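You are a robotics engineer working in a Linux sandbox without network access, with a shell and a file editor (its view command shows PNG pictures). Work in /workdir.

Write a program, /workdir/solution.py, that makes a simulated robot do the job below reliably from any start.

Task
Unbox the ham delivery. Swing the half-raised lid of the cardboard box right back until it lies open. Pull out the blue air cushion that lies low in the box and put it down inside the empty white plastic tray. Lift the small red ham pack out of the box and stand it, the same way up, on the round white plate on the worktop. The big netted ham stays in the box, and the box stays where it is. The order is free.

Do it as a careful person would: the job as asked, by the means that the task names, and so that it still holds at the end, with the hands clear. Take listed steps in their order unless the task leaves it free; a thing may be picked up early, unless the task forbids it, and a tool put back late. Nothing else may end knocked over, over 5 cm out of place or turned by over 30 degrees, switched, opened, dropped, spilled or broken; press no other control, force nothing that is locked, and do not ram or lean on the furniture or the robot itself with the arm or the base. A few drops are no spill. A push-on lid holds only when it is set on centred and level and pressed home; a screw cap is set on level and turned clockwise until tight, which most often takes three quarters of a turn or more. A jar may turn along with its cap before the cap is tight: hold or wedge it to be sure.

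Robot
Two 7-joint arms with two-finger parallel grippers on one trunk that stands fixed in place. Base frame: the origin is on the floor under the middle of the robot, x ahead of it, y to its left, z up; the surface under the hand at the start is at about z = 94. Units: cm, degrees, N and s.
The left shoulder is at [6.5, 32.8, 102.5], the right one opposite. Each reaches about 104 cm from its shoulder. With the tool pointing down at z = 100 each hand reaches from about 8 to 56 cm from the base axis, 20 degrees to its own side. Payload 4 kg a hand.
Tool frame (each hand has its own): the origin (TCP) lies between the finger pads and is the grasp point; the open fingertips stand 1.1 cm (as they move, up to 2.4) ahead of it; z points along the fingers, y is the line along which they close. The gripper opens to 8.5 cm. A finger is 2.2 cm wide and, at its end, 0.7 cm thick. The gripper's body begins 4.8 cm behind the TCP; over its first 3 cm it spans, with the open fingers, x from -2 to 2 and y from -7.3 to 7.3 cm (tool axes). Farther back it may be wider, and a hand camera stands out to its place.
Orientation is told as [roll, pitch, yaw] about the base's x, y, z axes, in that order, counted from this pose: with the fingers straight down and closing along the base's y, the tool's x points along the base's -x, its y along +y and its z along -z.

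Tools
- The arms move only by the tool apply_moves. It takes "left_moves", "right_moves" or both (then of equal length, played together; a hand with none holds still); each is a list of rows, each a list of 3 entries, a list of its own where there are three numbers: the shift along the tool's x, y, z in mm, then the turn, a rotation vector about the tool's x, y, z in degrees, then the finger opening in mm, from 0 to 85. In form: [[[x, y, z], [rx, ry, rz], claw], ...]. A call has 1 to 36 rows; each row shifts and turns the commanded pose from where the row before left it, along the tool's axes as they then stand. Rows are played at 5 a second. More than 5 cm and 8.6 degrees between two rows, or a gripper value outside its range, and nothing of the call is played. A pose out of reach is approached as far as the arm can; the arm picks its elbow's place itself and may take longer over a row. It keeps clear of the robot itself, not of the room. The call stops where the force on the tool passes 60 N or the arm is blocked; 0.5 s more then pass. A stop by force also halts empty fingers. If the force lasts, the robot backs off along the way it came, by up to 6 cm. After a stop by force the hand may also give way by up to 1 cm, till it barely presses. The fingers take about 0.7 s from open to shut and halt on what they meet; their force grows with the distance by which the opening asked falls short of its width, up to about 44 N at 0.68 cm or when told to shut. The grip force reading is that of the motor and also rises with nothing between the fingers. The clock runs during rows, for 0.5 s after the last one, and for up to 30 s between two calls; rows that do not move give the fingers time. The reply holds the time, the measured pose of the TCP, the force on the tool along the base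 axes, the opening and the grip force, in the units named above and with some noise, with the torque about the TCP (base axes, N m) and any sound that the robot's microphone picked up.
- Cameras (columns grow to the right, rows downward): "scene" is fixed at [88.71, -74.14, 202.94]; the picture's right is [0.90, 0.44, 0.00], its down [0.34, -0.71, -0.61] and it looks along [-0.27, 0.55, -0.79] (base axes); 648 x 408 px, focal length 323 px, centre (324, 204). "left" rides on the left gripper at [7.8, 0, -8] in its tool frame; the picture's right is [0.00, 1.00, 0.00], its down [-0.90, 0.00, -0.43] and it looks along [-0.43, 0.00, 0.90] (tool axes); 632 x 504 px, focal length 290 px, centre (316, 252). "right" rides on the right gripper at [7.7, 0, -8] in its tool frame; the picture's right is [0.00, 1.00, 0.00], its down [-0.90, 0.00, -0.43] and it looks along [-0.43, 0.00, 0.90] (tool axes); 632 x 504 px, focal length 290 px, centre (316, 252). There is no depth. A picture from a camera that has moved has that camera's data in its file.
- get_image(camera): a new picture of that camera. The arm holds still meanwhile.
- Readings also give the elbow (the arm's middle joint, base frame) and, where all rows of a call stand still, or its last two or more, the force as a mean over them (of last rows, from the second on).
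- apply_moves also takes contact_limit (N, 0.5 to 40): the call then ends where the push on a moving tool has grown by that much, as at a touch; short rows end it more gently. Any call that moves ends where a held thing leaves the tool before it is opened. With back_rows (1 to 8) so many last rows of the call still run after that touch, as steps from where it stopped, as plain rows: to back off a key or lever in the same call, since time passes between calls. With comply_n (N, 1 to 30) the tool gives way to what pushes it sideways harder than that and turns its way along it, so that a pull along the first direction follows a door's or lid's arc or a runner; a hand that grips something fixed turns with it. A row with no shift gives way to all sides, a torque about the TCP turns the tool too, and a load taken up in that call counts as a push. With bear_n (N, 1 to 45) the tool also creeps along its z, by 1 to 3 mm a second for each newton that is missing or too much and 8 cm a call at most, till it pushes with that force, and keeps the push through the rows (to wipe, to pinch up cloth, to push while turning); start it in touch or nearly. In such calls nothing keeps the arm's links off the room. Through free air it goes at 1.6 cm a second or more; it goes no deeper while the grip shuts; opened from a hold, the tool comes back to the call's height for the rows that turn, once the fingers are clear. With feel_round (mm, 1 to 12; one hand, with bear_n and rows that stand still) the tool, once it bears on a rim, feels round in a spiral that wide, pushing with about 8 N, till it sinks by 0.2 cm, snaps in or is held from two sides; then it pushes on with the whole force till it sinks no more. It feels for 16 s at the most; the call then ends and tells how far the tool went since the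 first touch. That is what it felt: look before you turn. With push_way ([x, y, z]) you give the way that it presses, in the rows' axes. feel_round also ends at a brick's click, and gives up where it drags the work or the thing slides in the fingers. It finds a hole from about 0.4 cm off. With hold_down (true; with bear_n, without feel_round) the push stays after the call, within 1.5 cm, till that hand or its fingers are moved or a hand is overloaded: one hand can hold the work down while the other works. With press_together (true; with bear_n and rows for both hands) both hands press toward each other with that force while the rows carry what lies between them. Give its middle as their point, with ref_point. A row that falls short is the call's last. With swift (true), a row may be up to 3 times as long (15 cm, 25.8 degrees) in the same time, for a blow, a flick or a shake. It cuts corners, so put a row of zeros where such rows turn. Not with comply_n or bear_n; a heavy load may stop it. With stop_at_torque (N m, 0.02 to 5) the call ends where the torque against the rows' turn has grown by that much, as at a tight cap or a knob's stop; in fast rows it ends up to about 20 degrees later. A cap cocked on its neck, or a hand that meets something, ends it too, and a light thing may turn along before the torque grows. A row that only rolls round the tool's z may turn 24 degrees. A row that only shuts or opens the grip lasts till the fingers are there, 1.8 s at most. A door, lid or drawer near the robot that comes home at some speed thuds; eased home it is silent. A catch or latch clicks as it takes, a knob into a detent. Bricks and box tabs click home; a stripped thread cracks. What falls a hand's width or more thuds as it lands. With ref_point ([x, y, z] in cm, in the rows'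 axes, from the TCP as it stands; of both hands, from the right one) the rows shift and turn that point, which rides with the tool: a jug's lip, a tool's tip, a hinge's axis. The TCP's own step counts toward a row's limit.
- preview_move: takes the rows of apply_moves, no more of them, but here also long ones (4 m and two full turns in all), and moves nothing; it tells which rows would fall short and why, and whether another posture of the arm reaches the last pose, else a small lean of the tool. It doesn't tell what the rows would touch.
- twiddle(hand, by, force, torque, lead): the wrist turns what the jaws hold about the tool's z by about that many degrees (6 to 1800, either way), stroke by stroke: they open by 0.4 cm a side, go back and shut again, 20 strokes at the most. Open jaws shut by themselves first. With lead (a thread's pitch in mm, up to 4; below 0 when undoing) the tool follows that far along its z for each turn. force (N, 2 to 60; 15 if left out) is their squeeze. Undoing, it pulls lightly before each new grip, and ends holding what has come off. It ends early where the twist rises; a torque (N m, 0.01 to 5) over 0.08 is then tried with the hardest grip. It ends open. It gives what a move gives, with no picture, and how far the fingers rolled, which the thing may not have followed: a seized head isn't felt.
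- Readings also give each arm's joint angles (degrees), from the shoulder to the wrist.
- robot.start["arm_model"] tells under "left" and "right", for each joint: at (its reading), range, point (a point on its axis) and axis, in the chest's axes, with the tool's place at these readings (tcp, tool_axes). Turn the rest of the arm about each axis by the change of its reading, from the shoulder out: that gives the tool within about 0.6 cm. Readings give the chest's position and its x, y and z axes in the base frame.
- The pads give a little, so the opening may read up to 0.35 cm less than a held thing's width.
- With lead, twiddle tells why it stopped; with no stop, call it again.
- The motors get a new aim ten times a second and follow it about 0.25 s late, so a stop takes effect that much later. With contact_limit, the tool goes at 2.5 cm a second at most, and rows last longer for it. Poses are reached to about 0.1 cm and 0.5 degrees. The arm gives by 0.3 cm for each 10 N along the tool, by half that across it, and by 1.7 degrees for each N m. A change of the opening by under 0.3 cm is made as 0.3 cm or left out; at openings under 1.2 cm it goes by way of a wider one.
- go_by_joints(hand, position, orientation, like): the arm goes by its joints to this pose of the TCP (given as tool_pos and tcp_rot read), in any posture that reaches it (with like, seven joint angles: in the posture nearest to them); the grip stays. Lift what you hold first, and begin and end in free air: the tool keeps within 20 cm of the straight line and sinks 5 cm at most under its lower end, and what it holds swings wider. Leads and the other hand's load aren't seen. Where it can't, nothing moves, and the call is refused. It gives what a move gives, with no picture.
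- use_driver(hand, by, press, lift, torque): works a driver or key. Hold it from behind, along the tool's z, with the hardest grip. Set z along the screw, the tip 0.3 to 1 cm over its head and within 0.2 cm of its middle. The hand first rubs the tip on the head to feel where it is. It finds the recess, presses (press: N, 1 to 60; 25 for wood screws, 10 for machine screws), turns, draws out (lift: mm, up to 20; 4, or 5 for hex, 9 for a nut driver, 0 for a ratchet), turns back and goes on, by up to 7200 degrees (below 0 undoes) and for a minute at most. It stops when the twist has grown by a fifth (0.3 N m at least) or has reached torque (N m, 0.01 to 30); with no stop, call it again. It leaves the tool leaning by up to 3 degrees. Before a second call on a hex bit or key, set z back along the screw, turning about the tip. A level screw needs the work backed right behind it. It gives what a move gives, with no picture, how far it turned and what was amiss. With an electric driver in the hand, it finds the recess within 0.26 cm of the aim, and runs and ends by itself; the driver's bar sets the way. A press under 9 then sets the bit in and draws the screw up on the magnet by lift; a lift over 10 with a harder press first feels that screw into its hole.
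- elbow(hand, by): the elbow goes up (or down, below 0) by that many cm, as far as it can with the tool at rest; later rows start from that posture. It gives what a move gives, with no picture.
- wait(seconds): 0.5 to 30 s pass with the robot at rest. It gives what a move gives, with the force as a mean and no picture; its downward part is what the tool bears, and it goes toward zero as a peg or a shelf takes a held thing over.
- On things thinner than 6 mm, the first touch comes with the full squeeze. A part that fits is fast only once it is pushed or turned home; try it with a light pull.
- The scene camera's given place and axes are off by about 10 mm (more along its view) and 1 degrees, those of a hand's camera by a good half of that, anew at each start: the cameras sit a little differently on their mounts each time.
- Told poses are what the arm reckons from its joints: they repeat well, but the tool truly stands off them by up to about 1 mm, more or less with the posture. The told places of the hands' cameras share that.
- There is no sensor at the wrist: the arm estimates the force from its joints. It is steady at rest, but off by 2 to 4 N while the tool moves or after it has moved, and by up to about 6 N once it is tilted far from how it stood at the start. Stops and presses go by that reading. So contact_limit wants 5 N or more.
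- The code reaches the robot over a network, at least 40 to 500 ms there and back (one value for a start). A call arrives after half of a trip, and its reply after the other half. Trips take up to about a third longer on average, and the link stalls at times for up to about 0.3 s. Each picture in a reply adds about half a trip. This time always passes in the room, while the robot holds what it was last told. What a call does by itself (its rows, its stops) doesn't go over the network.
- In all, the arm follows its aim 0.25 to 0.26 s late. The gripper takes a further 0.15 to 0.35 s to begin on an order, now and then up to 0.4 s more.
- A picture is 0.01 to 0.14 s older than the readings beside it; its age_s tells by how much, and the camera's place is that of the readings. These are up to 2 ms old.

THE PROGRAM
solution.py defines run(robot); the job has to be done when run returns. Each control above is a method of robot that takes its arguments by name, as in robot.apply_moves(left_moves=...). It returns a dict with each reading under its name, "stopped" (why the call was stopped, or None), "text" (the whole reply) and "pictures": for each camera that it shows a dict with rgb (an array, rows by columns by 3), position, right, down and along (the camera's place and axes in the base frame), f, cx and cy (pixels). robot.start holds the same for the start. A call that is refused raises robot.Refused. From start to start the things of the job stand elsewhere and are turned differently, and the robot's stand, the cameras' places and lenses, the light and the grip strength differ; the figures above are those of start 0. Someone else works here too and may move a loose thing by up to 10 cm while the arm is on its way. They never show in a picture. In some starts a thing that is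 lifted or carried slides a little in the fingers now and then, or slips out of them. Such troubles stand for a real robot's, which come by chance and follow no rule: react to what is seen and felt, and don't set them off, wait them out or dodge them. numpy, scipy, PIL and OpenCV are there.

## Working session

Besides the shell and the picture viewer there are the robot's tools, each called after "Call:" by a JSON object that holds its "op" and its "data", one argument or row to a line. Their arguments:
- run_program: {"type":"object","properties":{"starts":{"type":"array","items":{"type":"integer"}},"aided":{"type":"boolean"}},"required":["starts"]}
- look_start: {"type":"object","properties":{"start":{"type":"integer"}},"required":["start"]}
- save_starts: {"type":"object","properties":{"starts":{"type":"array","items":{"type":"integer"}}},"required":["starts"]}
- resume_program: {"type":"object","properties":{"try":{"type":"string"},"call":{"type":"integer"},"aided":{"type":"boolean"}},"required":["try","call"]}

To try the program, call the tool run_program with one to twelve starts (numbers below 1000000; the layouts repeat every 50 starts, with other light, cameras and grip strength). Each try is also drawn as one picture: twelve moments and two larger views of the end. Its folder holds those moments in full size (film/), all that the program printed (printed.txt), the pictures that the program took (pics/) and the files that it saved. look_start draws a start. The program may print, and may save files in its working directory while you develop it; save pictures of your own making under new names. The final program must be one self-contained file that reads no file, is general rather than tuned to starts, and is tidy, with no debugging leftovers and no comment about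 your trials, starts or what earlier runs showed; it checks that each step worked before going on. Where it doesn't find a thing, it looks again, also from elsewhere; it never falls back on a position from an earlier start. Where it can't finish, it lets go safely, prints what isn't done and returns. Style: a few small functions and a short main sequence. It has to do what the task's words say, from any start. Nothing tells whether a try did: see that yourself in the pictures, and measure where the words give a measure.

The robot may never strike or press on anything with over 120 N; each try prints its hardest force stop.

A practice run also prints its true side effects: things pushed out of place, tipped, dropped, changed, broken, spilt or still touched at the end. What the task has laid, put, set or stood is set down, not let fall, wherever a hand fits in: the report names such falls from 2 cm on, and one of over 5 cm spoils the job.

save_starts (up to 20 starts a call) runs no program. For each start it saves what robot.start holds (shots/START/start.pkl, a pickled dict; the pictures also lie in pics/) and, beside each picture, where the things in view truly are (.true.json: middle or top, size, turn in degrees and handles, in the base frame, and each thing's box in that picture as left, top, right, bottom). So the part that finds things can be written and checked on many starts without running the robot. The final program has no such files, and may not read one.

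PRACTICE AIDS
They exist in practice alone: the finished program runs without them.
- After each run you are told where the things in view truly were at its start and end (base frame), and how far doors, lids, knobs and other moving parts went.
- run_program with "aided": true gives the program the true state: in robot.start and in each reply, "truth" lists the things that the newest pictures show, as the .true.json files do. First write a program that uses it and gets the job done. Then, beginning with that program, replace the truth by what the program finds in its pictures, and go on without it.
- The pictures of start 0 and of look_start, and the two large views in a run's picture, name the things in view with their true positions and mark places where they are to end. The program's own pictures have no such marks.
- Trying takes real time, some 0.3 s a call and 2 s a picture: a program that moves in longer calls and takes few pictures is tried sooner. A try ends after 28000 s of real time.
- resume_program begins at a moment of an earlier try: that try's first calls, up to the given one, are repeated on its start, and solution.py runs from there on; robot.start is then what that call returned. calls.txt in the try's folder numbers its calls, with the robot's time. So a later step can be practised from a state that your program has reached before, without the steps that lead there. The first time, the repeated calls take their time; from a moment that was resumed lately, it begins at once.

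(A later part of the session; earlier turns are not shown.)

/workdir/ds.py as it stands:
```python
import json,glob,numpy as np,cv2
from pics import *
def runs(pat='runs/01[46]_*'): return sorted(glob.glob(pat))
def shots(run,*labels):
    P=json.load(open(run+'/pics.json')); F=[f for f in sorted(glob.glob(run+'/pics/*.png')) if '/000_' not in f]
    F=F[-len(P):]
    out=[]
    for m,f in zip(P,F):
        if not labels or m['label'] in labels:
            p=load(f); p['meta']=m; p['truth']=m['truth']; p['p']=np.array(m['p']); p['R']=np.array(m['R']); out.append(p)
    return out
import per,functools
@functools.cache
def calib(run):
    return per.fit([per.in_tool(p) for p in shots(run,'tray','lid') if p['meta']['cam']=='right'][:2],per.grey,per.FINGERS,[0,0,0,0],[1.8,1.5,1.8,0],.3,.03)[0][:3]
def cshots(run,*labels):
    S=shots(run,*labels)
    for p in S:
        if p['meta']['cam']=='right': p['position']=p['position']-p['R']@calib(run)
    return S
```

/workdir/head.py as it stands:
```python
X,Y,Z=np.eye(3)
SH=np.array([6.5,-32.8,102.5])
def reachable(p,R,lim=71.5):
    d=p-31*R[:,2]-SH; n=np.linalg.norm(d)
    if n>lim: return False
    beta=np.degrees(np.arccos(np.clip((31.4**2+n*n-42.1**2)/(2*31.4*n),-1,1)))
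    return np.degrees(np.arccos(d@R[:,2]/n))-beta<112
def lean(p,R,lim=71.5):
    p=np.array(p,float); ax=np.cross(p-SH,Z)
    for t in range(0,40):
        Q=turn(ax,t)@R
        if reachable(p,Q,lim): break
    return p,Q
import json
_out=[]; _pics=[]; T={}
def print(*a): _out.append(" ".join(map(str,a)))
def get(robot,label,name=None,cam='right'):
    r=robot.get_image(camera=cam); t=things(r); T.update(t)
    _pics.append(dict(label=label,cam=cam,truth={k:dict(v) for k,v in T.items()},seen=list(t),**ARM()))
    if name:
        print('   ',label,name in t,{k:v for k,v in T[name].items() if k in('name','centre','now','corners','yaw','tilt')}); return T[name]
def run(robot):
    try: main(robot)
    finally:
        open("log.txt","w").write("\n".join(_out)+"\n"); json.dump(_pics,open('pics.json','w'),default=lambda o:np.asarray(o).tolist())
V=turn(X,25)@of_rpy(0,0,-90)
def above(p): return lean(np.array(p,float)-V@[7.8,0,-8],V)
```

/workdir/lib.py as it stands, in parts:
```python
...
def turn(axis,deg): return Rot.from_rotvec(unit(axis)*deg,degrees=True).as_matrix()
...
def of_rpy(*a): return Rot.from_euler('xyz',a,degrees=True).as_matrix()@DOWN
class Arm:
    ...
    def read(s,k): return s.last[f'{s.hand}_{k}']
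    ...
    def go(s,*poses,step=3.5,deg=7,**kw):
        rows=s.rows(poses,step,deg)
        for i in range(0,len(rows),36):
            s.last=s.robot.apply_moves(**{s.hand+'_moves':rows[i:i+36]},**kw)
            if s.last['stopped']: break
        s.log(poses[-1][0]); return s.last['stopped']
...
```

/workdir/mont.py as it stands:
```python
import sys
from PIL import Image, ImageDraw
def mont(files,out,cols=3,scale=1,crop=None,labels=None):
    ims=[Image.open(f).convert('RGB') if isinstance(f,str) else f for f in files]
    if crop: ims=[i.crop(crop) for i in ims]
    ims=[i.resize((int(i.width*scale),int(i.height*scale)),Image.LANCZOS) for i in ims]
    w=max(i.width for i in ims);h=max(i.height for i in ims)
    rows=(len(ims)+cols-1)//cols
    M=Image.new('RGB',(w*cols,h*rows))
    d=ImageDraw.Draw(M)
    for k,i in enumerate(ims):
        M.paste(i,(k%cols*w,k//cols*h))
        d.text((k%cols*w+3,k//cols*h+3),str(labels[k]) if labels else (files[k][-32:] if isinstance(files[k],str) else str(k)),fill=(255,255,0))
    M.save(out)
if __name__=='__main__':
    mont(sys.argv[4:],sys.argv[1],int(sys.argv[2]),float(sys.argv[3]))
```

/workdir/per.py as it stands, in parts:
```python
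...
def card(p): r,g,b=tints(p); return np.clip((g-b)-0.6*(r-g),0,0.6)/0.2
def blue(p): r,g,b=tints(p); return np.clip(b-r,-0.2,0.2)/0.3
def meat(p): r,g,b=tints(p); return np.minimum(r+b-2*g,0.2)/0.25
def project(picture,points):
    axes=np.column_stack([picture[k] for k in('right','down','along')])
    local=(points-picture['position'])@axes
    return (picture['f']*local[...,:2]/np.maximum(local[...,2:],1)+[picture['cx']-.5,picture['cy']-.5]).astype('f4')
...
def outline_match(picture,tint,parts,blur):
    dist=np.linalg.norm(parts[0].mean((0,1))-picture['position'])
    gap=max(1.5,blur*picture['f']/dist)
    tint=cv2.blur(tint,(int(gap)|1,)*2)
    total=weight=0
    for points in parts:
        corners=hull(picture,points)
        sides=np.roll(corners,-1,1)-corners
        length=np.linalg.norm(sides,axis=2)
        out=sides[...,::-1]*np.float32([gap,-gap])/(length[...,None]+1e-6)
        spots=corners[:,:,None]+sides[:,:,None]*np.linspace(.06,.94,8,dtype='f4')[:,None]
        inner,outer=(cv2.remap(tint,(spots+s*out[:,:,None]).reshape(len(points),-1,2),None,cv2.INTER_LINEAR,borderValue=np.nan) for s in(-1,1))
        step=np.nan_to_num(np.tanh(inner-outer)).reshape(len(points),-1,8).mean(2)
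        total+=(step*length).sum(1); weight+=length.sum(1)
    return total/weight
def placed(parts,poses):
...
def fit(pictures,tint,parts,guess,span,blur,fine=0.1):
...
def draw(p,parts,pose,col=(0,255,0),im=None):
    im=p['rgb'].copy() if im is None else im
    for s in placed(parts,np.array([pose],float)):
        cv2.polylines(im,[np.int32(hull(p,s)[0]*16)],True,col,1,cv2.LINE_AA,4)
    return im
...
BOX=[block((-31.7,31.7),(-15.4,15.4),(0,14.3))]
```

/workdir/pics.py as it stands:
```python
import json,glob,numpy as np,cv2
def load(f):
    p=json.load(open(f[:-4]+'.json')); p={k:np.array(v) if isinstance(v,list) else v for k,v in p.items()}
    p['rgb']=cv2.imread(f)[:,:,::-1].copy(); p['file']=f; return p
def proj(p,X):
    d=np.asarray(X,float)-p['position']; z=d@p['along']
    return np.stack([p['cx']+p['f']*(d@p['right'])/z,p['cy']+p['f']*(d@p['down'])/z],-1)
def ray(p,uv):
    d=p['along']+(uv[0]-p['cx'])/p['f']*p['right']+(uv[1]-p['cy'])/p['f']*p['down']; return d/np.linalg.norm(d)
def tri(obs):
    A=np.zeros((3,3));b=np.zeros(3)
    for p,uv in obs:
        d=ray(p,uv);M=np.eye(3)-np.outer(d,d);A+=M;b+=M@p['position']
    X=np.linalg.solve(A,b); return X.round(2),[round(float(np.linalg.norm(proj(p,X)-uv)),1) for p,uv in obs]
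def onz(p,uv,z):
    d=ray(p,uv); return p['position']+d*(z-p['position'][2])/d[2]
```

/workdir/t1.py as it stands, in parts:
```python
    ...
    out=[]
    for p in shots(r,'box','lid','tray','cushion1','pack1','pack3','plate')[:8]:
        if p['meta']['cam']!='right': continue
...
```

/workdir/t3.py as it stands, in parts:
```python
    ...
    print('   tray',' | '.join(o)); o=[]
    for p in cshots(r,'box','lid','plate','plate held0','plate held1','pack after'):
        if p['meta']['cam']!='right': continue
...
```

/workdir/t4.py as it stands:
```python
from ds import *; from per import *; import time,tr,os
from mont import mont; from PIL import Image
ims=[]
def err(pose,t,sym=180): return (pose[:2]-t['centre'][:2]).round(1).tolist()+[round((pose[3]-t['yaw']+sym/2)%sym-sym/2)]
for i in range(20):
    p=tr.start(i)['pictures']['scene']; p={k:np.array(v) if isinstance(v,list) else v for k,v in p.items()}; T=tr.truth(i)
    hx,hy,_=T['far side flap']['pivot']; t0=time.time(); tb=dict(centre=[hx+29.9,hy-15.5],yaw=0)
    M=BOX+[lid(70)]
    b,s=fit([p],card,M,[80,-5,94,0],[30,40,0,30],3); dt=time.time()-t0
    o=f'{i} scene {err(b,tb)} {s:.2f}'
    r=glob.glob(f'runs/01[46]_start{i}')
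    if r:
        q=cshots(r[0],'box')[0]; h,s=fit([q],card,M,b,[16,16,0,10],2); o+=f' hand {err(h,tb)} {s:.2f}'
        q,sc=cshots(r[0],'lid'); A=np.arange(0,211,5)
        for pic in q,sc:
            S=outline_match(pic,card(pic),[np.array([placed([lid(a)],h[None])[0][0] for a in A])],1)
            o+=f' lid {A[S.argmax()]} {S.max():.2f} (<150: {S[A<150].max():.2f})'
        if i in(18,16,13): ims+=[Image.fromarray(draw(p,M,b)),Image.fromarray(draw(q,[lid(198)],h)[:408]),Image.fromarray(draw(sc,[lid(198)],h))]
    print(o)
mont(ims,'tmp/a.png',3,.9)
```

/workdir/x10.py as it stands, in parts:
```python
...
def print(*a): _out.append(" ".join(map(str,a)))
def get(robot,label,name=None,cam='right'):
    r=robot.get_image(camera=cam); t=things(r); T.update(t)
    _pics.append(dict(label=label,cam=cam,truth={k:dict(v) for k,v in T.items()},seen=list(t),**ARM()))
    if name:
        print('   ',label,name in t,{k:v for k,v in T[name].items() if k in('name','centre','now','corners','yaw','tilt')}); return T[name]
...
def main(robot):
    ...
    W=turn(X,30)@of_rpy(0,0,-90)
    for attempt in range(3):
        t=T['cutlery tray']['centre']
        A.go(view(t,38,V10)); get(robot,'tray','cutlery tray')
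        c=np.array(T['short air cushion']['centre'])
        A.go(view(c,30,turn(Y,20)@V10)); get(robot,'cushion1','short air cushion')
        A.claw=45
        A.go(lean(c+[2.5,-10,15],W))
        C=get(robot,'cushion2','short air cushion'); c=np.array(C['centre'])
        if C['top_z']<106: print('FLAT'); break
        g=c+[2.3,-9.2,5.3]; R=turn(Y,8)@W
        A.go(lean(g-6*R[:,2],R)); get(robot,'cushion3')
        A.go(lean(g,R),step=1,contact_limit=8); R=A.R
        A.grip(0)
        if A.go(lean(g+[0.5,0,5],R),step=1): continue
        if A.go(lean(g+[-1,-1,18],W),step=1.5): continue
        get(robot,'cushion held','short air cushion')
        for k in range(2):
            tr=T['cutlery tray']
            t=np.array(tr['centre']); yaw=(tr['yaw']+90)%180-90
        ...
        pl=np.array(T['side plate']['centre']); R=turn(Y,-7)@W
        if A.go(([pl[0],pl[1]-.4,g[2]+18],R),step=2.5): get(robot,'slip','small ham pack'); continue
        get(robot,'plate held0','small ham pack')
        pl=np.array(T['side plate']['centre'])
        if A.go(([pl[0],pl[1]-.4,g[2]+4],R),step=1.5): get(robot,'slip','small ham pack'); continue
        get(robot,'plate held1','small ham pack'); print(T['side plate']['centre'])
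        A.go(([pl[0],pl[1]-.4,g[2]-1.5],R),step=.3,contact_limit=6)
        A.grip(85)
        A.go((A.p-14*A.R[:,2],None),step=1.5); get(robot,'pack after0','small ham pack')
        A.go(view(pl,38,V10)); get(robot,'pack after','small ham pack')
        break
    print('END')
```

View /workdir/tmp/a.png

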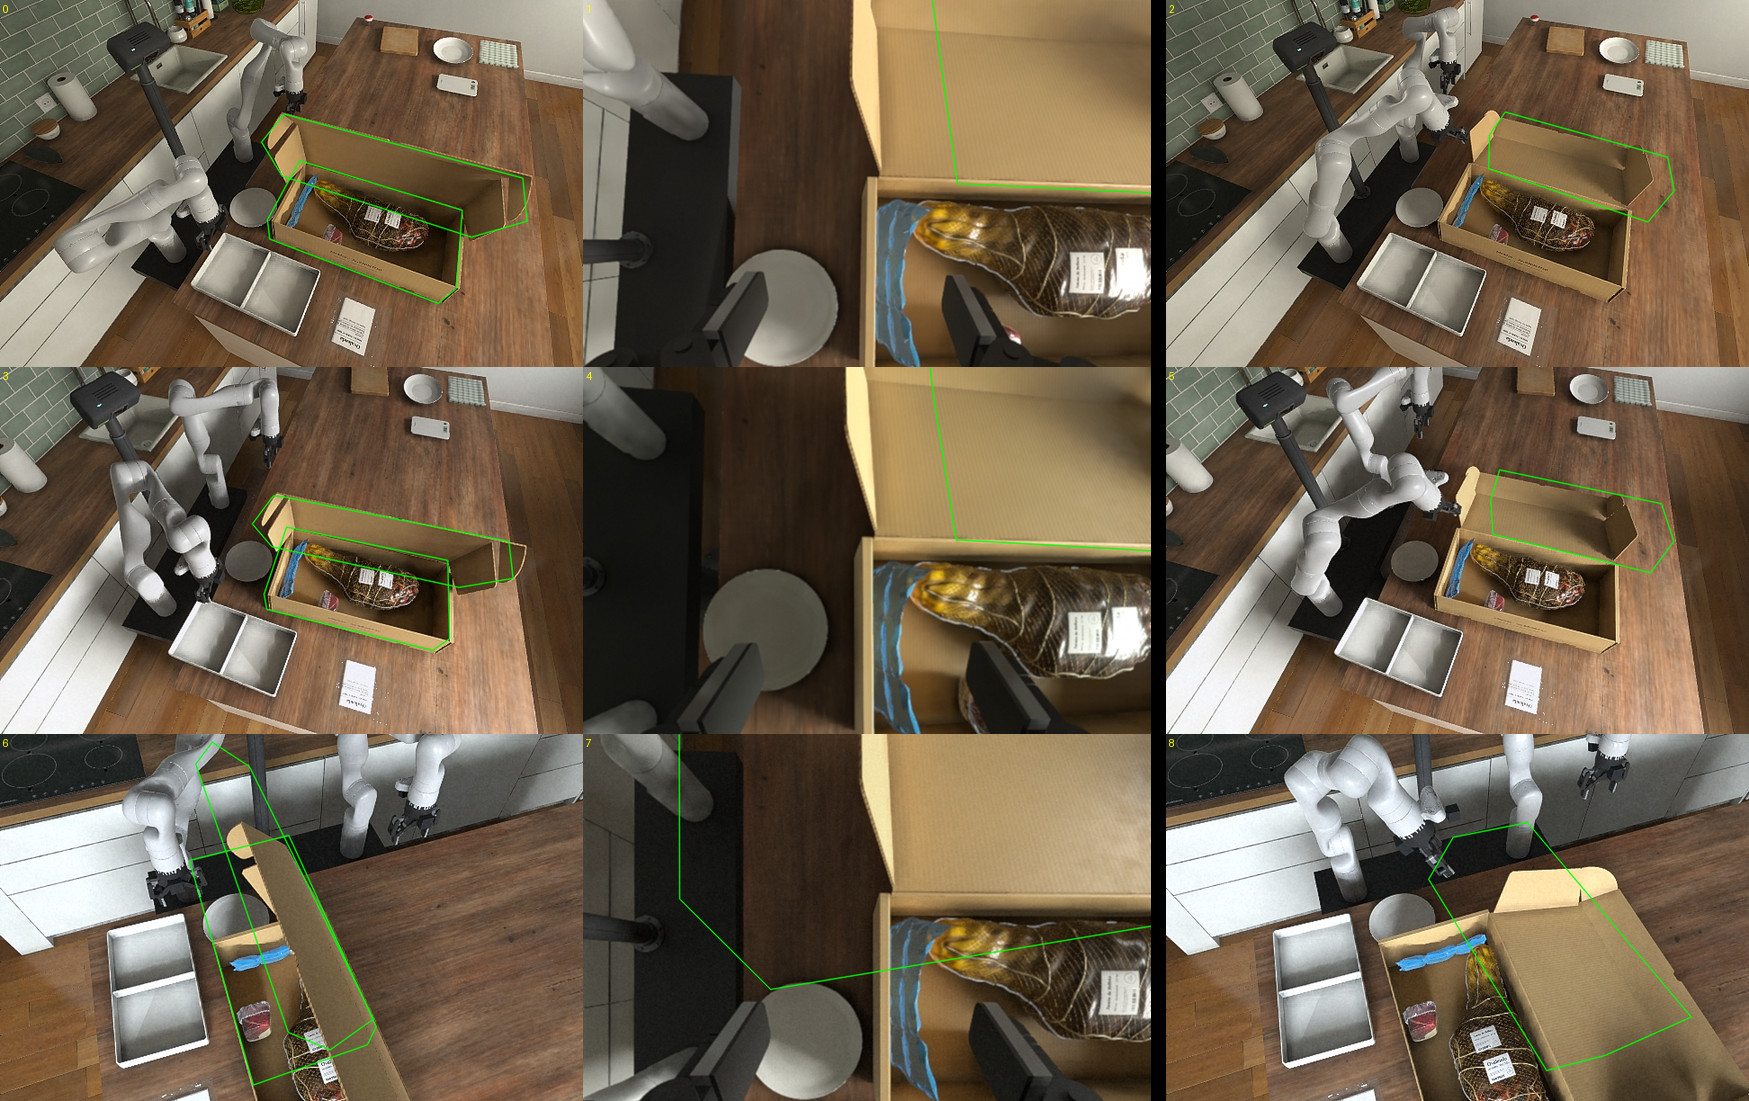

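```bash
cd /workdir && python3 - <<'EOF'
s=open('per.py').read()
s=s.replace("""        step=np.nan_to_num(np.tanh(inner-outer)).reshape(len(points),-1,8).mean(2)
        total+=(step*length).sum(1); weight+=length.sum(1)
    return total/weight""","""        step=np.tanh(inner-outer)*length.repeat(8,1)
        total+=np.nansum(step,1); weight+=(np.isfinite(step)*length.repeat(8,1)).sum(1)
    return total/(weight.mean()+1)""")
open('per.py','w').write(s)
s=open('t4.py').read()
s=s.replace("h,s=fit([q],card,M,b,[16,16,0,10],2); o+=f' hand {err(h,tb)} {s:.2f}'","h,s=fit([q,p],card,BOX,[80,-5,94,0],[30,40,0,30],3); o+=f' joint {err(h,tb)} {s:.2f}'; h,s=fit([q],card,BOX,h,[5,5,0,5],1); o+=f' hand {err(h,tb)} {s:.2f}'")
s=s.replace("    r=glob","    b2,s=fit([p],card,BOX,[80,-5,94,0],[30,40,0,30],3); o+=f' body {err(b2,tb)} {s:.2f}'\n    r=glob")
open('t4.py','w').write(s)
EOF
python3 t4.py
```

```text
0 scene [-2.8, -2.1, 0] 0.20 body [5.4, 24.6, 2] 0.24
1 scene [-2.7, -0.8, 0] 0.25 body [-2.7, -1.0, 0] 0.32
2 scene [-0.5, -0.4, -1] 0.25 body [-2.3, -0.6, -1] 0.30
3 scene [-2.6, -1.3, 1] 0.20 body [-3.1, -1.0, 0] 0.29
4 scene [-0.3, 2.8, 0] 0.27 body [-0.2, 2.4, -1] 0.33 joint [1.0, -1.3, -2] 0.28 hand [0.9, -1.3, -2] 0.39 lid 70 0.23 (<150: 0.23) lid 195 0.23 (<150: 0.16)
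5 scene [0.3, 2.8, 0] 0.25 body [-7.8, 27.8, -1] 0.22
6 scene [-0.1, -1.7, 1] 0.19 body [-0.2, -1.6, 1] 0.26 joint [-1.1, -0.9, -2] 0.23 hand [-1.0, -0.9, -2] 0.31 lid 115 0.24 (<150: 0.24) lid 65 0.18 (<150: 0.18)
7 scene [-1.9, 0.6, 0] 0.22 body [-1.6, 0.3, -1] 0.23
8 scene [-0.3, -2.2, 1] 0.19 body [-36.5, 29.1, 2] 0.29
9 scene [-1.2, 0.4, 2] 0.26 body [-1.3, -0.3, 0] 0.28
10 scene [-0.9, -1.4, 0] 0.25 body [-0.9, -1.3, 0] 0.30
11 scene [1.3, 1.1, 1] 0.20 body [-0.3, 1.2, 1] 0.38
12 scene [0.1, 2.6, 1] 0.21 body [0.2, 2.6, 1] 0.34
13 scene [2.4, -0.2, 0] 0.21 body [3.5, -0.3, 0] 0.30 joint [3.5, -1.7, -2] 0.19 hand [-0.2, -1.5, -2] 0.30 lid 135 0.22 (<150: 0.22) lid 20 0.17 (<150: 0.17)
14 scene [-1.1, -1.1, 1] 0.22 body [-1.2, -1.4, 1] 0.29 joint [-0.2, -0.8, -1] 0.25 hand [-0.1, -0.6, -1] 0.34 lid 75 0.39 (<150: 0.39) lid 10 0.21 (<150: 0.21)
15 scene [-0.3, 2.8, 0] 0.24 body [-0.5, 2.6, 1] 0.39 joint [-0.3, 0.4, 0] 0.26 hand [-0.4, 0.3, 0] 0.40 lid 90 0.30 (<150: 0.30) lid 15 0.22 (<150: 0.22)
16 scene [-3.8, 0.3, 1] 0.25 body [-3.3, -0.6, -1] 0.37 joint [-3.3, -0.7, -1] 0.26 hand [-0.5, 0.5, 0] 0.29 lid 105 0.56 (<150: 0.56) lid 205 0.22 (<150: 0.19)
17 scene [-2.1, -1.1, 0] 0.25 body [-2.1, -1.1, 0] 0.35 joint [-0.9, -1.0, -1] 0.22 hand [0.1, -1.2, -2] 0.27 lid 115 0.43 (<150: 0.43) lid 15 0.19 (<150: 0.19)
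18 scene [1.1, 0.5, -2] 0.20 body [1.3, 1.3, 0] 0.34 joint [-0.1, 0.5, -1] 0.26 hand [-0.2, 0.5, -1] 0.35 lid 70 0.46 (<150: 0.46) lid 195 0.33 (<150: 0.19)
19 scene [-0.5, -1.0, 0] 0.21 body [-0.2, -1.1, -1] 0.28 joint [-0.3, -1.1, -2] 0.28 hand [-0.1, 0.3, 0] 0.31 lid 75 0.43 (<150: 0.43) lid 10 0.17 (<150: 0.17)
```

```bash
cd /workdir && cat > t6.py <<'EOF'
from ds import *; from per import *
from mont import mont; from PIL import Image
r='runs/016_start14'
S=cshots(r,'cushion1','cushion2','cushion3','pack1','pack2','pack3','pack after0','pack after')
def vis(t,k=60): return np.uint8(np.clip(t*k+128,0,255))[...,None].repeat(3,2)
ims=[]
for p in S: ims.append(Image.fromarray(p['rgb']))
for p in S: ims.append(Image.fromarray(vis(blue(p),180) if 'cush' in p['meta']['label'] else vis(meat(p))))
mont(ims[:4]+ims[8:12]+ims[4:8]+ims[12:],'tmp/a.png',4,.7)
EOF
python3 t6.py
```

```text
(no output)
```

View /workdir/tmp/a.png

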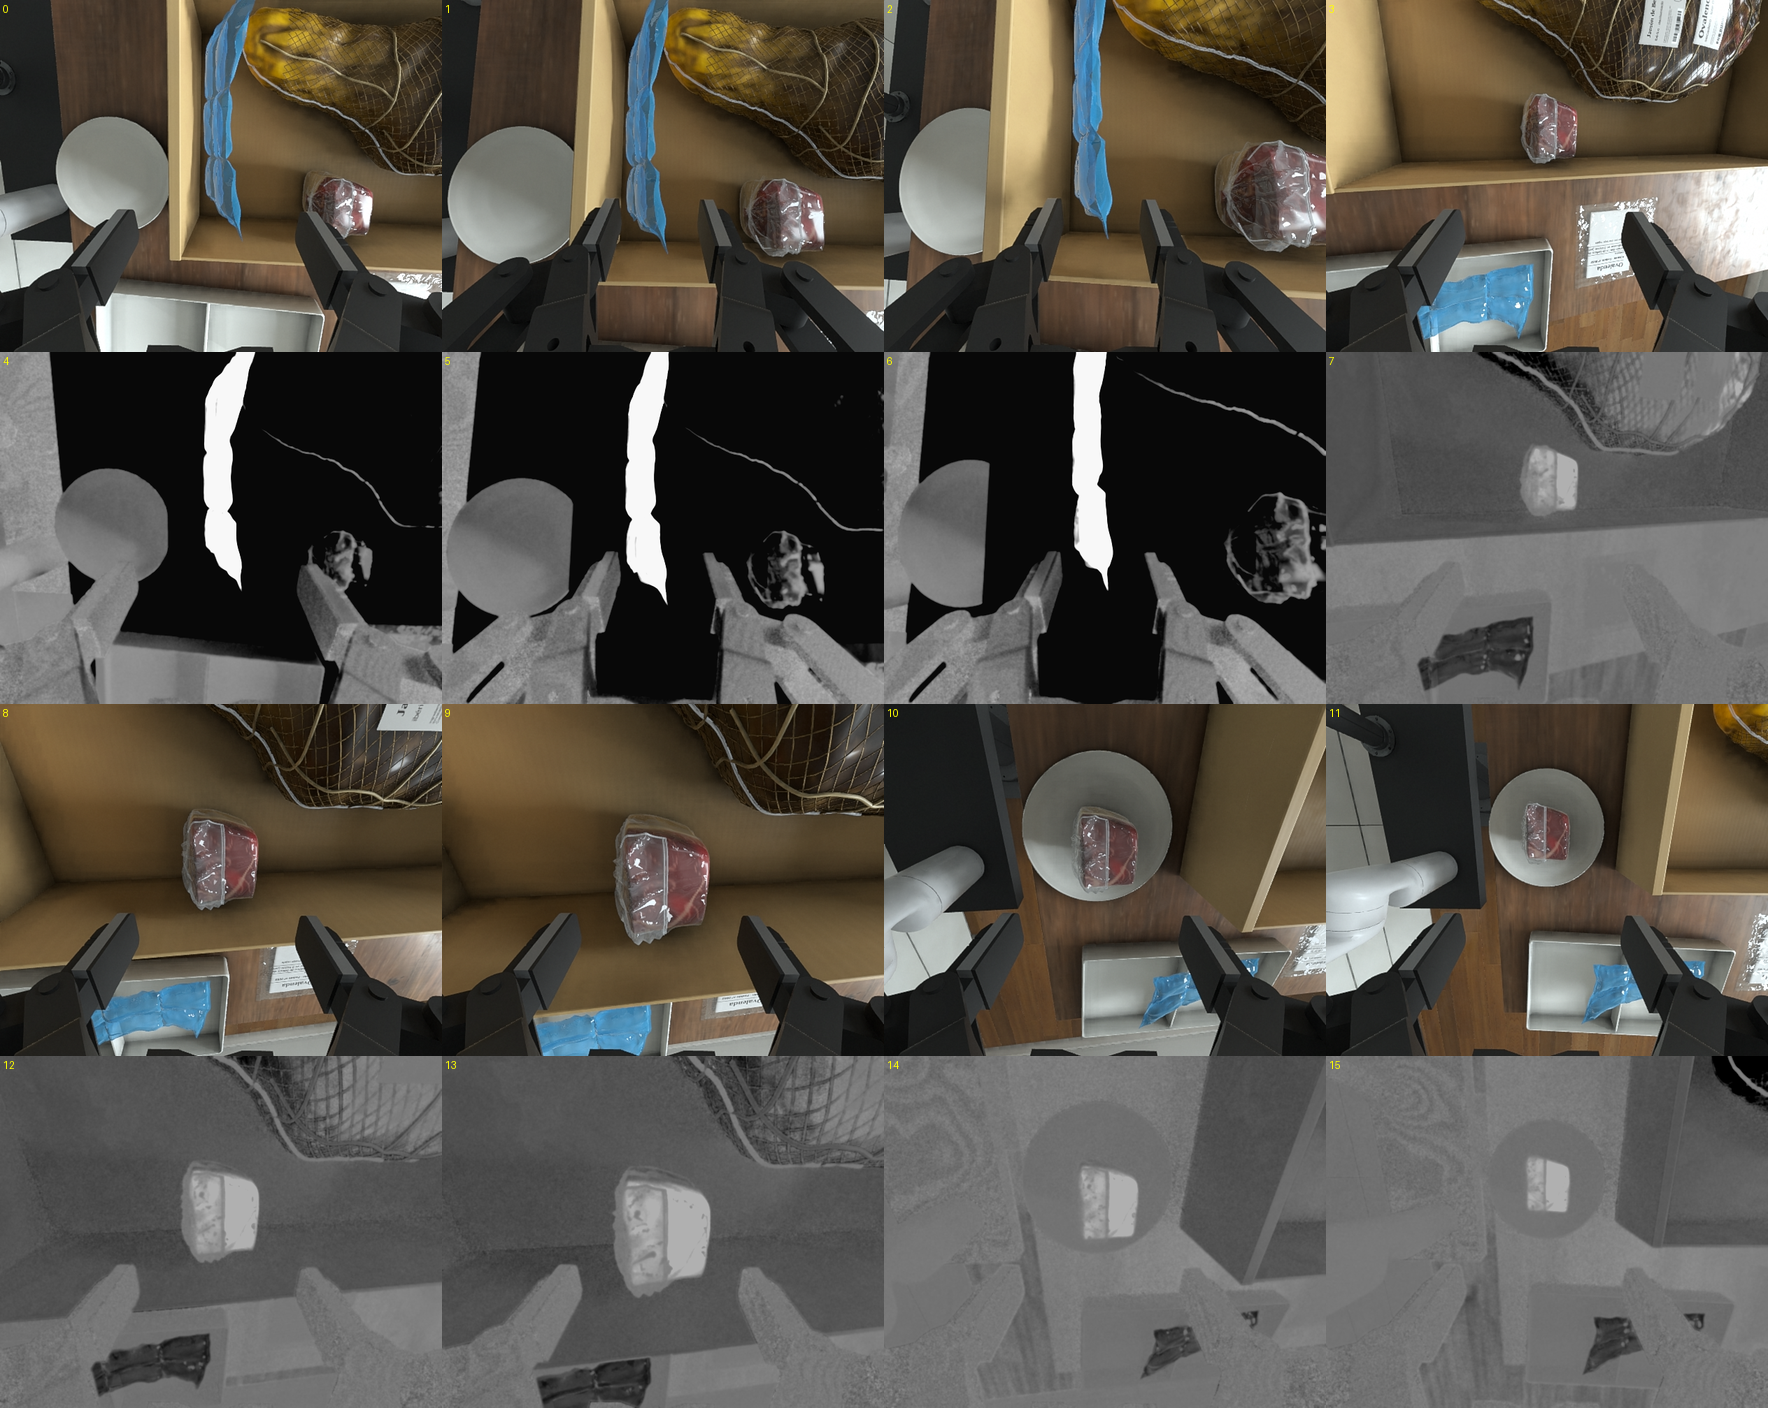

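```bash
cd /workdir && sed -n '1,/^V10=/p' x10.py > head.py && cat > x12.py <<'EOF'
def main(robot):
    A=Arm(robot,'right'); A.claw=85
    global ARM; ARM=lambda: dict(p=A.p,R=A.R,gap=A.read('finger_gap'))
    p=np.array(get(robot,'top','small ham pack')['centre'])
    W=of_rpy(0,0,-90)
    for R in (turn(X,25)@W,turn(X,55)@W,turn(X,75)@W,turn(Z,-35)@turn(X,72)@W,turn(Z,-70)@turn(X,72)@W,turn(Z,-70)@turn(X,45)@W,turn(Z,30)@turn(X,60)@W,turn(X,25)@W,turn(Y,35)@turn(X,13)@W,W,turn(X,-25)@W,turn(X,-45)@W,turn(Z,30)@turn(X,-45)@W,W):
        off=np.array([7.8,0,-8])+24*np.array([-.23,0,.97])
        A.go((p-R@off,R),contact_limit=20); get(robot,'orbit')
EOF
cat lib.py head.py x12.py > solution.py
```

```text
(no output)
```

Call:
{"op": "resume_program", "data": {
  "try": "016_start15",
  "call": 59,
  "aided": true
}}

```text
start 15: the program ran to its end; ended at 158 s after 29 calls; force stops 0; side effects: none; picture: runs/017_start15/film.png
truly, at the start (base frame, cm): box lid middle [81.8, -3.4, 123.2], turned to 70.6 degrees (shut 0.0, open 197.0); small ham pack middle [71.8, -23.6, 100.0], turned 90.0 degrees; side plate middle [35.5, -5.5, 95.0], turned -165.0 degrees; short air cushion middle [55.0, -13.5, 100.1]; cutlery tray middle [56.0, -47.0, 96.0], turned -180.0 degrees; far side flap middle [49.8, -8.7, 120.8], turned to 19.5 degrees (shut 0.0, open 80.0); far tuck tab middle [48.8, -15.8, 139.3], turned to 24.0 degrees (shut 0.0, open 80.0)
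truly, at the end (base frame, cm): box lid middle [83.2, 17.2, 103.7], turned to 198.1 degrees (shut 0.0, open 197.0); small ham pack middle [35.5, -5.5, 100.2], turned 90.0 degrees; side plate middle [35.5, -5.5, 95.0], turned -165.0 degrees; short air cushion middle [59.5, -45.1, 97.7]; cutlery tray middle [56.0, -47.0, 96.0], turned -180.0 degrees; far tuck tab middle [50.1, 37.4, 103.8], turned to 24.0 degrees (shut 0.0, open 80.0); far side flap middle [51.2, 18.5, 109.4], turned to 19.5 degrees (shut 0.0, open 80.0)
truly, parts that move: box lid turns from 0 (shut) to 197 (open) degrees: 70.6 at the start, 70.6 to 198.3 on the way, 198.1 at the end; far side flap turns from 0 (shut) to 80 (open) degrees: 19.5 at the start, 19.5 to 19.5 on the way, 19.5 at the end; far tuck tab turns from 0 (shut) to 80 (open) degrees: 24 at the start, 24 to 24 on the way, 24 at the end; front flap turns from 90 (shut) to 21 (open) degrees: 22 at the start, 22 to 22 on the way, 22 at the end
```

```bash
cd /workdir && python3 - <<'EOF'
from ds import *; from per import *
from mont import mont; from PIL import Image
r=glob.glob('runs/017*')[0]
S=shots(r); ims=[]
for p in S:
    u,v=project(p,np.array(p['truth']['small ham pack']['centre'])).astype(int)
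    ims.append(Image.fromarray(p['rgb']).crop((u-110,v-110,u+110,v+110)))
mont(ims,'tmp/a.png',5,1.5)
EOF
```

```text
(no output)
```

View /workdir/tmp/a.png

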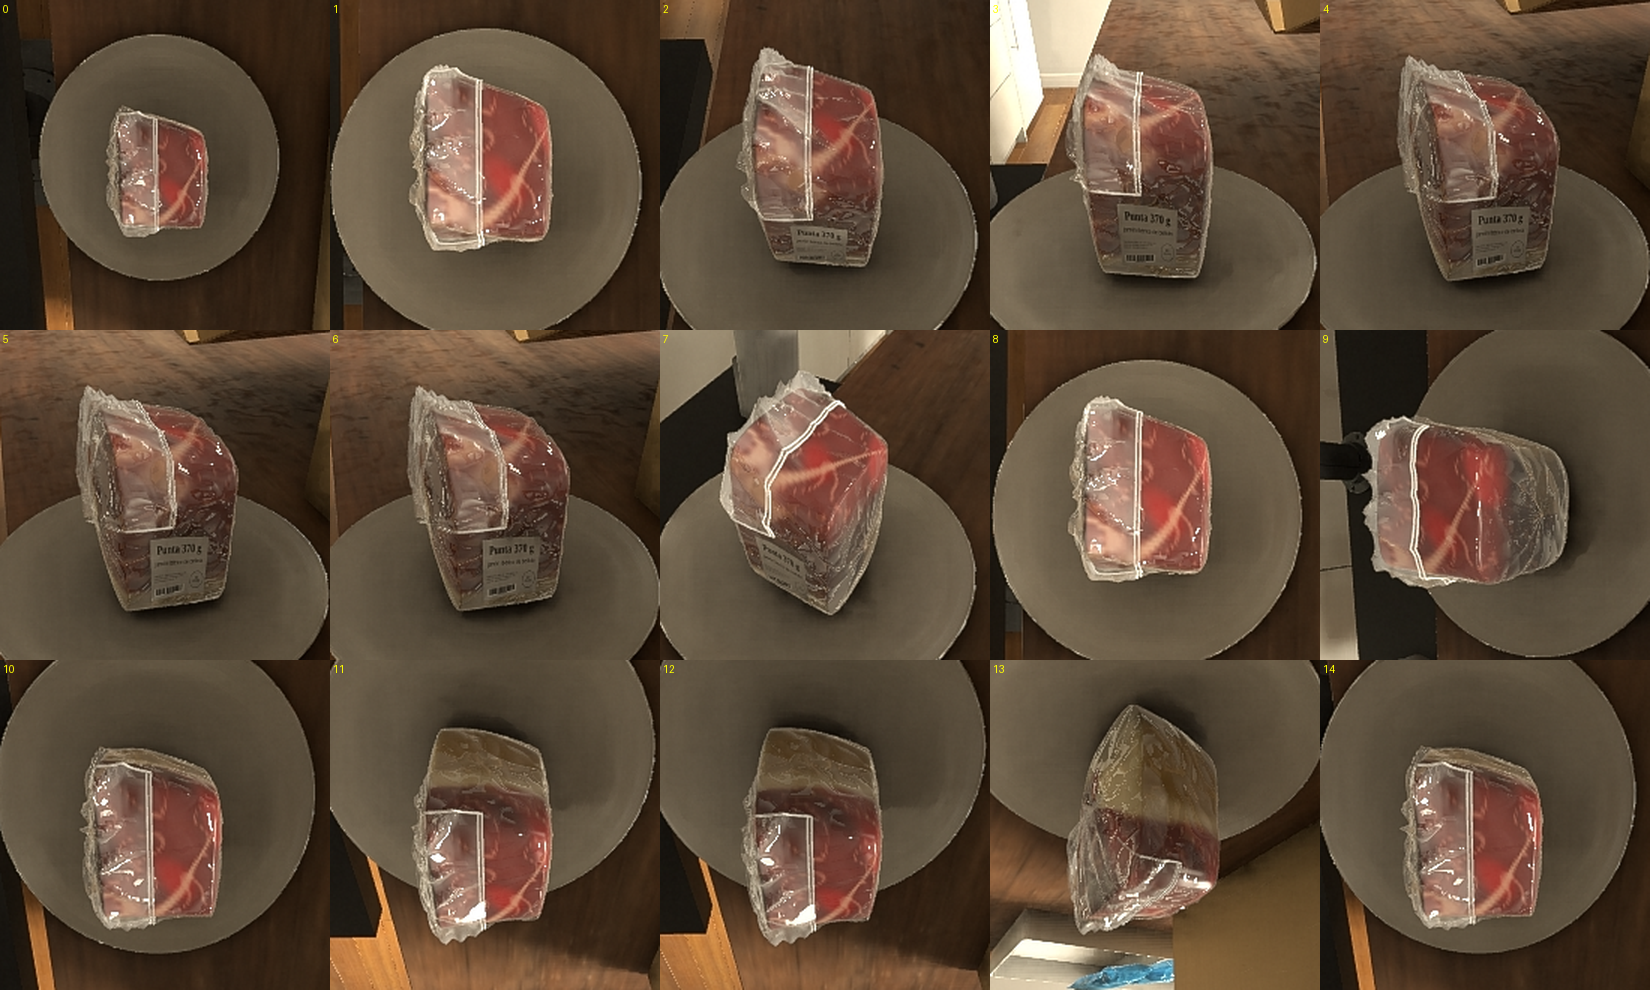

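```bash
cd /workdir && sed -i 's/np.clip(b-r,-0.2,0.2)\/0.3/np.clip(b-r,-0.1,0.3)\/0.25/' per.py && cat > t7.py <<'EOF'
from ds import *; from per import *; import ds,sys
from mont import mont; from PIL import Image
def pose_of(p,name):
    t=p['truth'][name]
    return np.array([*t['centre'][:2],t['centre'][2]-5.6,t['yaw']-90]) if 'pack' in name else np.array([*t['centre'][:2],94.3,0])
def optimise(S,W,name,tint,V,parts,blurs):
    T=[tint(p) for p in S]; rng=np.random.default_rng(0)
    for blur,its in blurs:
        for it in range(its):
            N=60; D=rng.normal(size=(N,)+V.shape)*blur*.7; D[N//2:]=-D[:N//2]; sc=0
            for p,t,w in zip(S,T,W):
                q=pose_of(p,name); C=(V+D)@turn(Z,q[3]).T+q[:3]
                sc=sc+w*outline_match(p,t,[C[:,i] for i in parts],blur)
            V=V+D[np.argsort(-sc)[:12]].mean(0)*.7
        print(blur,(sc/sum(W)).mean().round(3))
    return V
def show(S,name,V,parts,half=110):
    ims=[]
    for p in S:
        u,v=project(p,np.array(p['truth'][name]['centre'])).astype(int)
        ims.append(Image.fromarray(draw(p,[V[i] for i in parts],pose_of(p,name))).crop((u-half,v-half,u+half,v+half)))
    return ims
if __name__=='__main__':
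    O=shots(glob.glob('runs/017*')[0])
    for p in O: p['position']=p['position']-p['R']@calib('runs/016_start15')
    O=[O[i] for i in(1,2,3,4,5,7,9,11,13)]
    S=[p for r in runs()[1:] for p in cshots(r,'pack1','pack3','cushion1')[:3]]
    V=np.array([[-3,-3.8,2],[2.8,-3.8,1.5],[3,2,5.5],[-3,3.8,5.5], [-3.3,-3.8,7],[3.4,-3.8,7],[3.4,1.8,8.5],[-3.3,3.5,8], [-2.8,-2.5,10.2],[3,-2.5,9],[0,2.5,10.3],[-2.8,3.3,11]],float)
    parts=[list(range(12))]
    V=optimise(O+S,[2]*len(O)+[1]*len(S),'small ham pack',meat,V,parts,[(.5,12),(.3,20),(.2,20)])
    print(V.round(1).tolist()); np.save('tmp/pack.npy',V.round(1))
    mont(show(O+S[:6],'small ham pack',V,parts),'tmp/a.png',5,1.4)
EOF
time python3 t7.py
```

```text
0.5 0.453
0.3 0.411
0.2 0.354
[[-2.9, -2.9, 2.6], [2.8, -3.1, 2.2], [2.7, 3.0, 5.8], [-2.1, 4.0, 7.0], [-2.3, -4.4, 7.3], [2.9, -3.4, 6.6], [3.1, 2.7, 9.2], [-2.7, 3.9, 8.1], [-2.4, -3.1, 10.9], [3.2, -3.0, 8.9], [0.2, 2.5, 10.3], [-2.2, 4.4, 10.0]]
real	0m7.211s
user	0m7.138s
sys	0m0.344s
```

View /workdir/tmp/a.png

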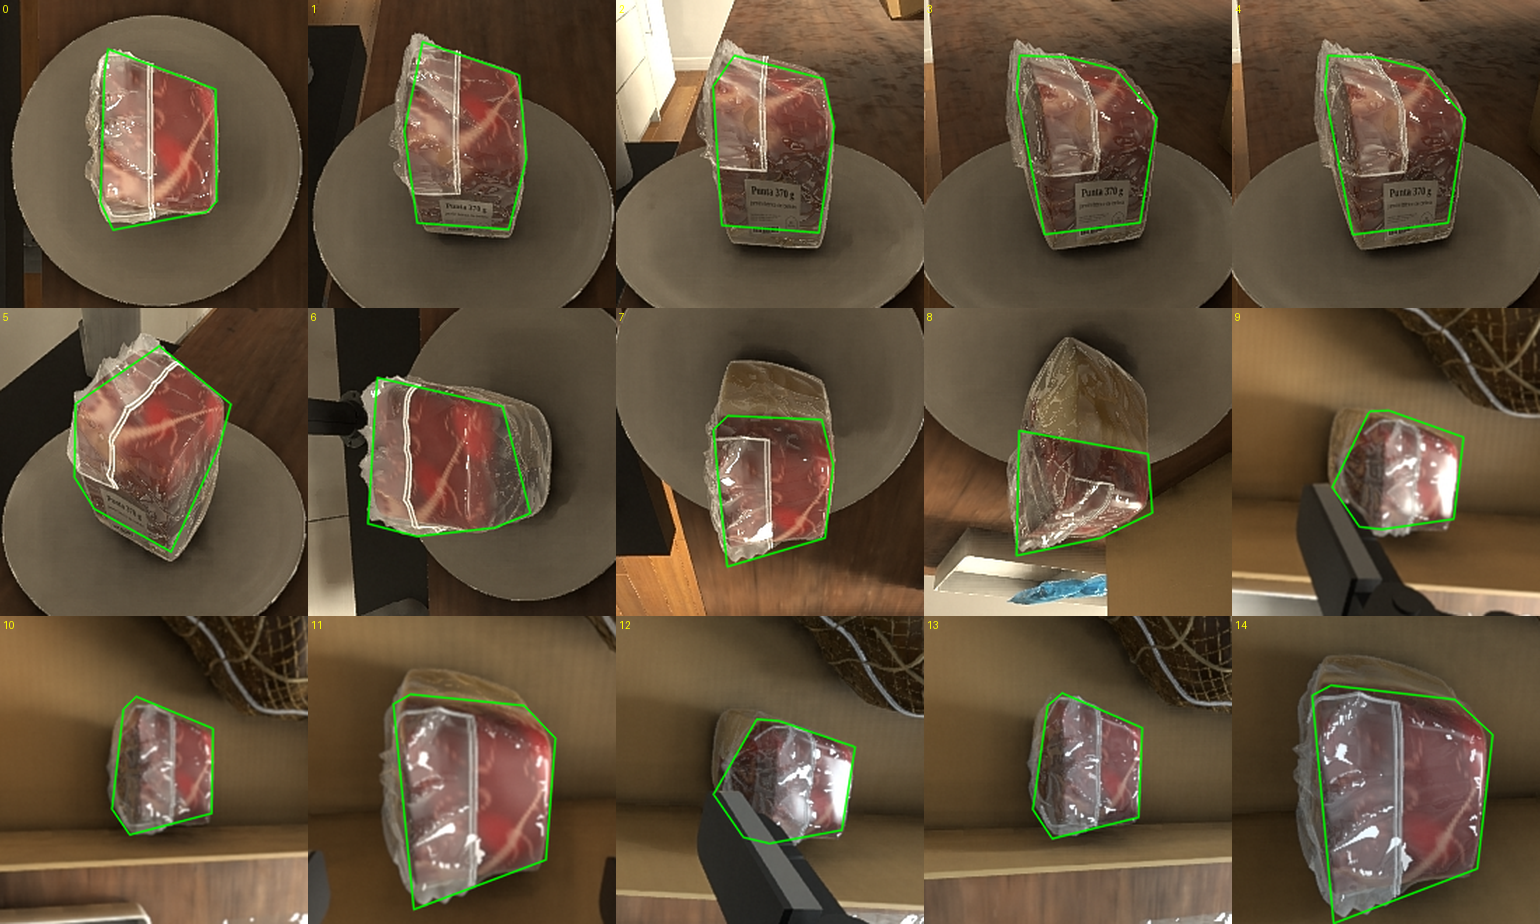

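```bash
cd /workdir && cat > t8.py <<'EOF'
from t7 import *
PACK=[np.load('tmp/pack.npy')]
def e(pose,p): 
    d=pose-pose_of(p,'small ham pack'); d[3]=(d[3]+180)%360-180; return f"{d[0]:4.1f} {d[1]:4.1f} {d[3]:4.0f}"
for r in runs():
    o=r[-7:]
    for lab,span,blur in(('pack1',[25,15,0,180],1.5),('pack2',[4,4,0,180],.8),('pack3',[2,2,0,30],.5),('pack after',[10,10,0,180],1.2)):
        S=cshots(r,lab)
        if not S: continue
        p=S[0]; q=pose_of(p,'small ham pack'); pose,s=fit([p],meat,PACK,q+[.3*span[0],.2*span[1],0,10],span,blur,.08)
        o+=f' | {e(pose,p)} {s:.2f}'
    S=cshots(r,'pack1','pack2')[:2]; q=pose_of(S[0],'small ham pack'); pose,s=fit(S,meat,PACK,q+[1,1,0,10],[4,4,0,180],.8,.08); o+=f' || {e(pose,S[0])} {s:.2f}'
    print(o)
S=[p for r in runs() for p in cshots(r,'box','lid','cushion1','cushion2','cushion3') if p['meta']['cam']=='right']
V=np.array([[-2.1,-12.3,.3],[3.6,-12.8,14.2],[-1.5,-4.5,2],[1.2,-4.5,10],[-1.3,-9,6],[1.5,-9,5.5],
 [-2.4,13,.3],[3,12.4,12.5],[-2,4,2],[.5,4,10],[-1.8,8,6],[1.2,8,5.5],[-1.8,0,6.5],[.8,0,5.5]],float)
parts=[[0,1,2,3,4,5],[6,7,8,9,10,11],[2,3,8,9,12,13]]
V=optimise(S,[1]*len(S),'short air cushion',blue,V,parts,[(.8,10),(.4,15),(.2,15)])
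print(V.round(1).tolist()); np.save('tmp/cushion.npy',V.round(1))
mont(show(S[10:20],'short air cushion',V,parts,200),'tmp/a.png',5,.9)
EOF
time python3 t8.py
```

```text
_start6 | -0.2 -0.1    0 0.40 | -0.2  0.1    1 0.40 | -0.2  0.0    0 0.36 || -0.2 -0.0   -1 0.39
start13 |  0.1 -0.3   -1 0.42 |  0.0 -0.2   -1 0.40 |  0.0 -0.2   -0 0.40 |  0.2 -0.2   -3 0.41 ||  0.1 -0.2   -2 0.41
start14 |  0.1 -0.0    0 0.47 |  0.0  0.1   -1 0.42 | -0.0  0.0   -0 0.38 |  0.1 -0.1   -2 0.42 ||  0.0  0.0   -1 0.44
start15 | -0.1  0.1    0 0.51 |  0.0  0.1    1 0.46 | -0.0  0.0    0 0.42 |  0.1  0.1   -1 0.44 || -0.0  0.1   -0 0.48
start16 | -0.2 -0.0    2 0.47 | -0.1  0.1    1 0.38 | -0.1 -0.0    0 0.37 | -0.1  0.1   -1 0.45 || -0.1  0.0    2 0.41
start17 |  0.1 -0.1    1 0.42 |  0.0  0.1    0 0.38 |  0.0  0.1    2 0.34 |  0.2  0.0   -1 0.34 ||  0.0  0.0    0 0.39
start18 | -0.1  0.2   -0 0.44 | -0.1  0.1    0 0.38 | -0.0 -0.1   -1 0.38 | -0.2  0.2   -0 0.36 || -0.1  0.1    0 0.41
start19 |  0.0  0.1    1 0.48 |  0.0  0.1   -1 0.42 |  0.0  0.0    1 0.37 |  0.1  0.2   -2 0.38 ||  0.0  0.1   -1 0.44
_start4 | -0.1 -0.2   -0 0.42 | -0.1 -0.0   -0 0.39 | -0.0 -0.1   -2 0.35 | -0.1 -0.3   -1 0.36 || -0.1 -0.1   -1 0.39
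0.8 0.475
0.4 0.422
0.2 0.314
[[-2.1, -11.3, -0.0], [3.2, -12.3, 13.6], [-2.1, -4.5, 1.7], [1.9, -4.4, 8.4], [-1.9, -9.2, 6.0], [2.6, -8.9, 5.5], [-3.1, 13.9, 1.5], [3.5, 12.4, 14.2], [-2.5, 3.9, 2.2], [1.3, 5.3, 10.4], [-2.1, 8.1, 5.7], [1.9, 7.5, 5.8], [-2.4, -0.5, 6.1], [1.6, 0.5, 5.3]]
real	0m13.574s
user	0m13.673s
sys	0m0.638s
```

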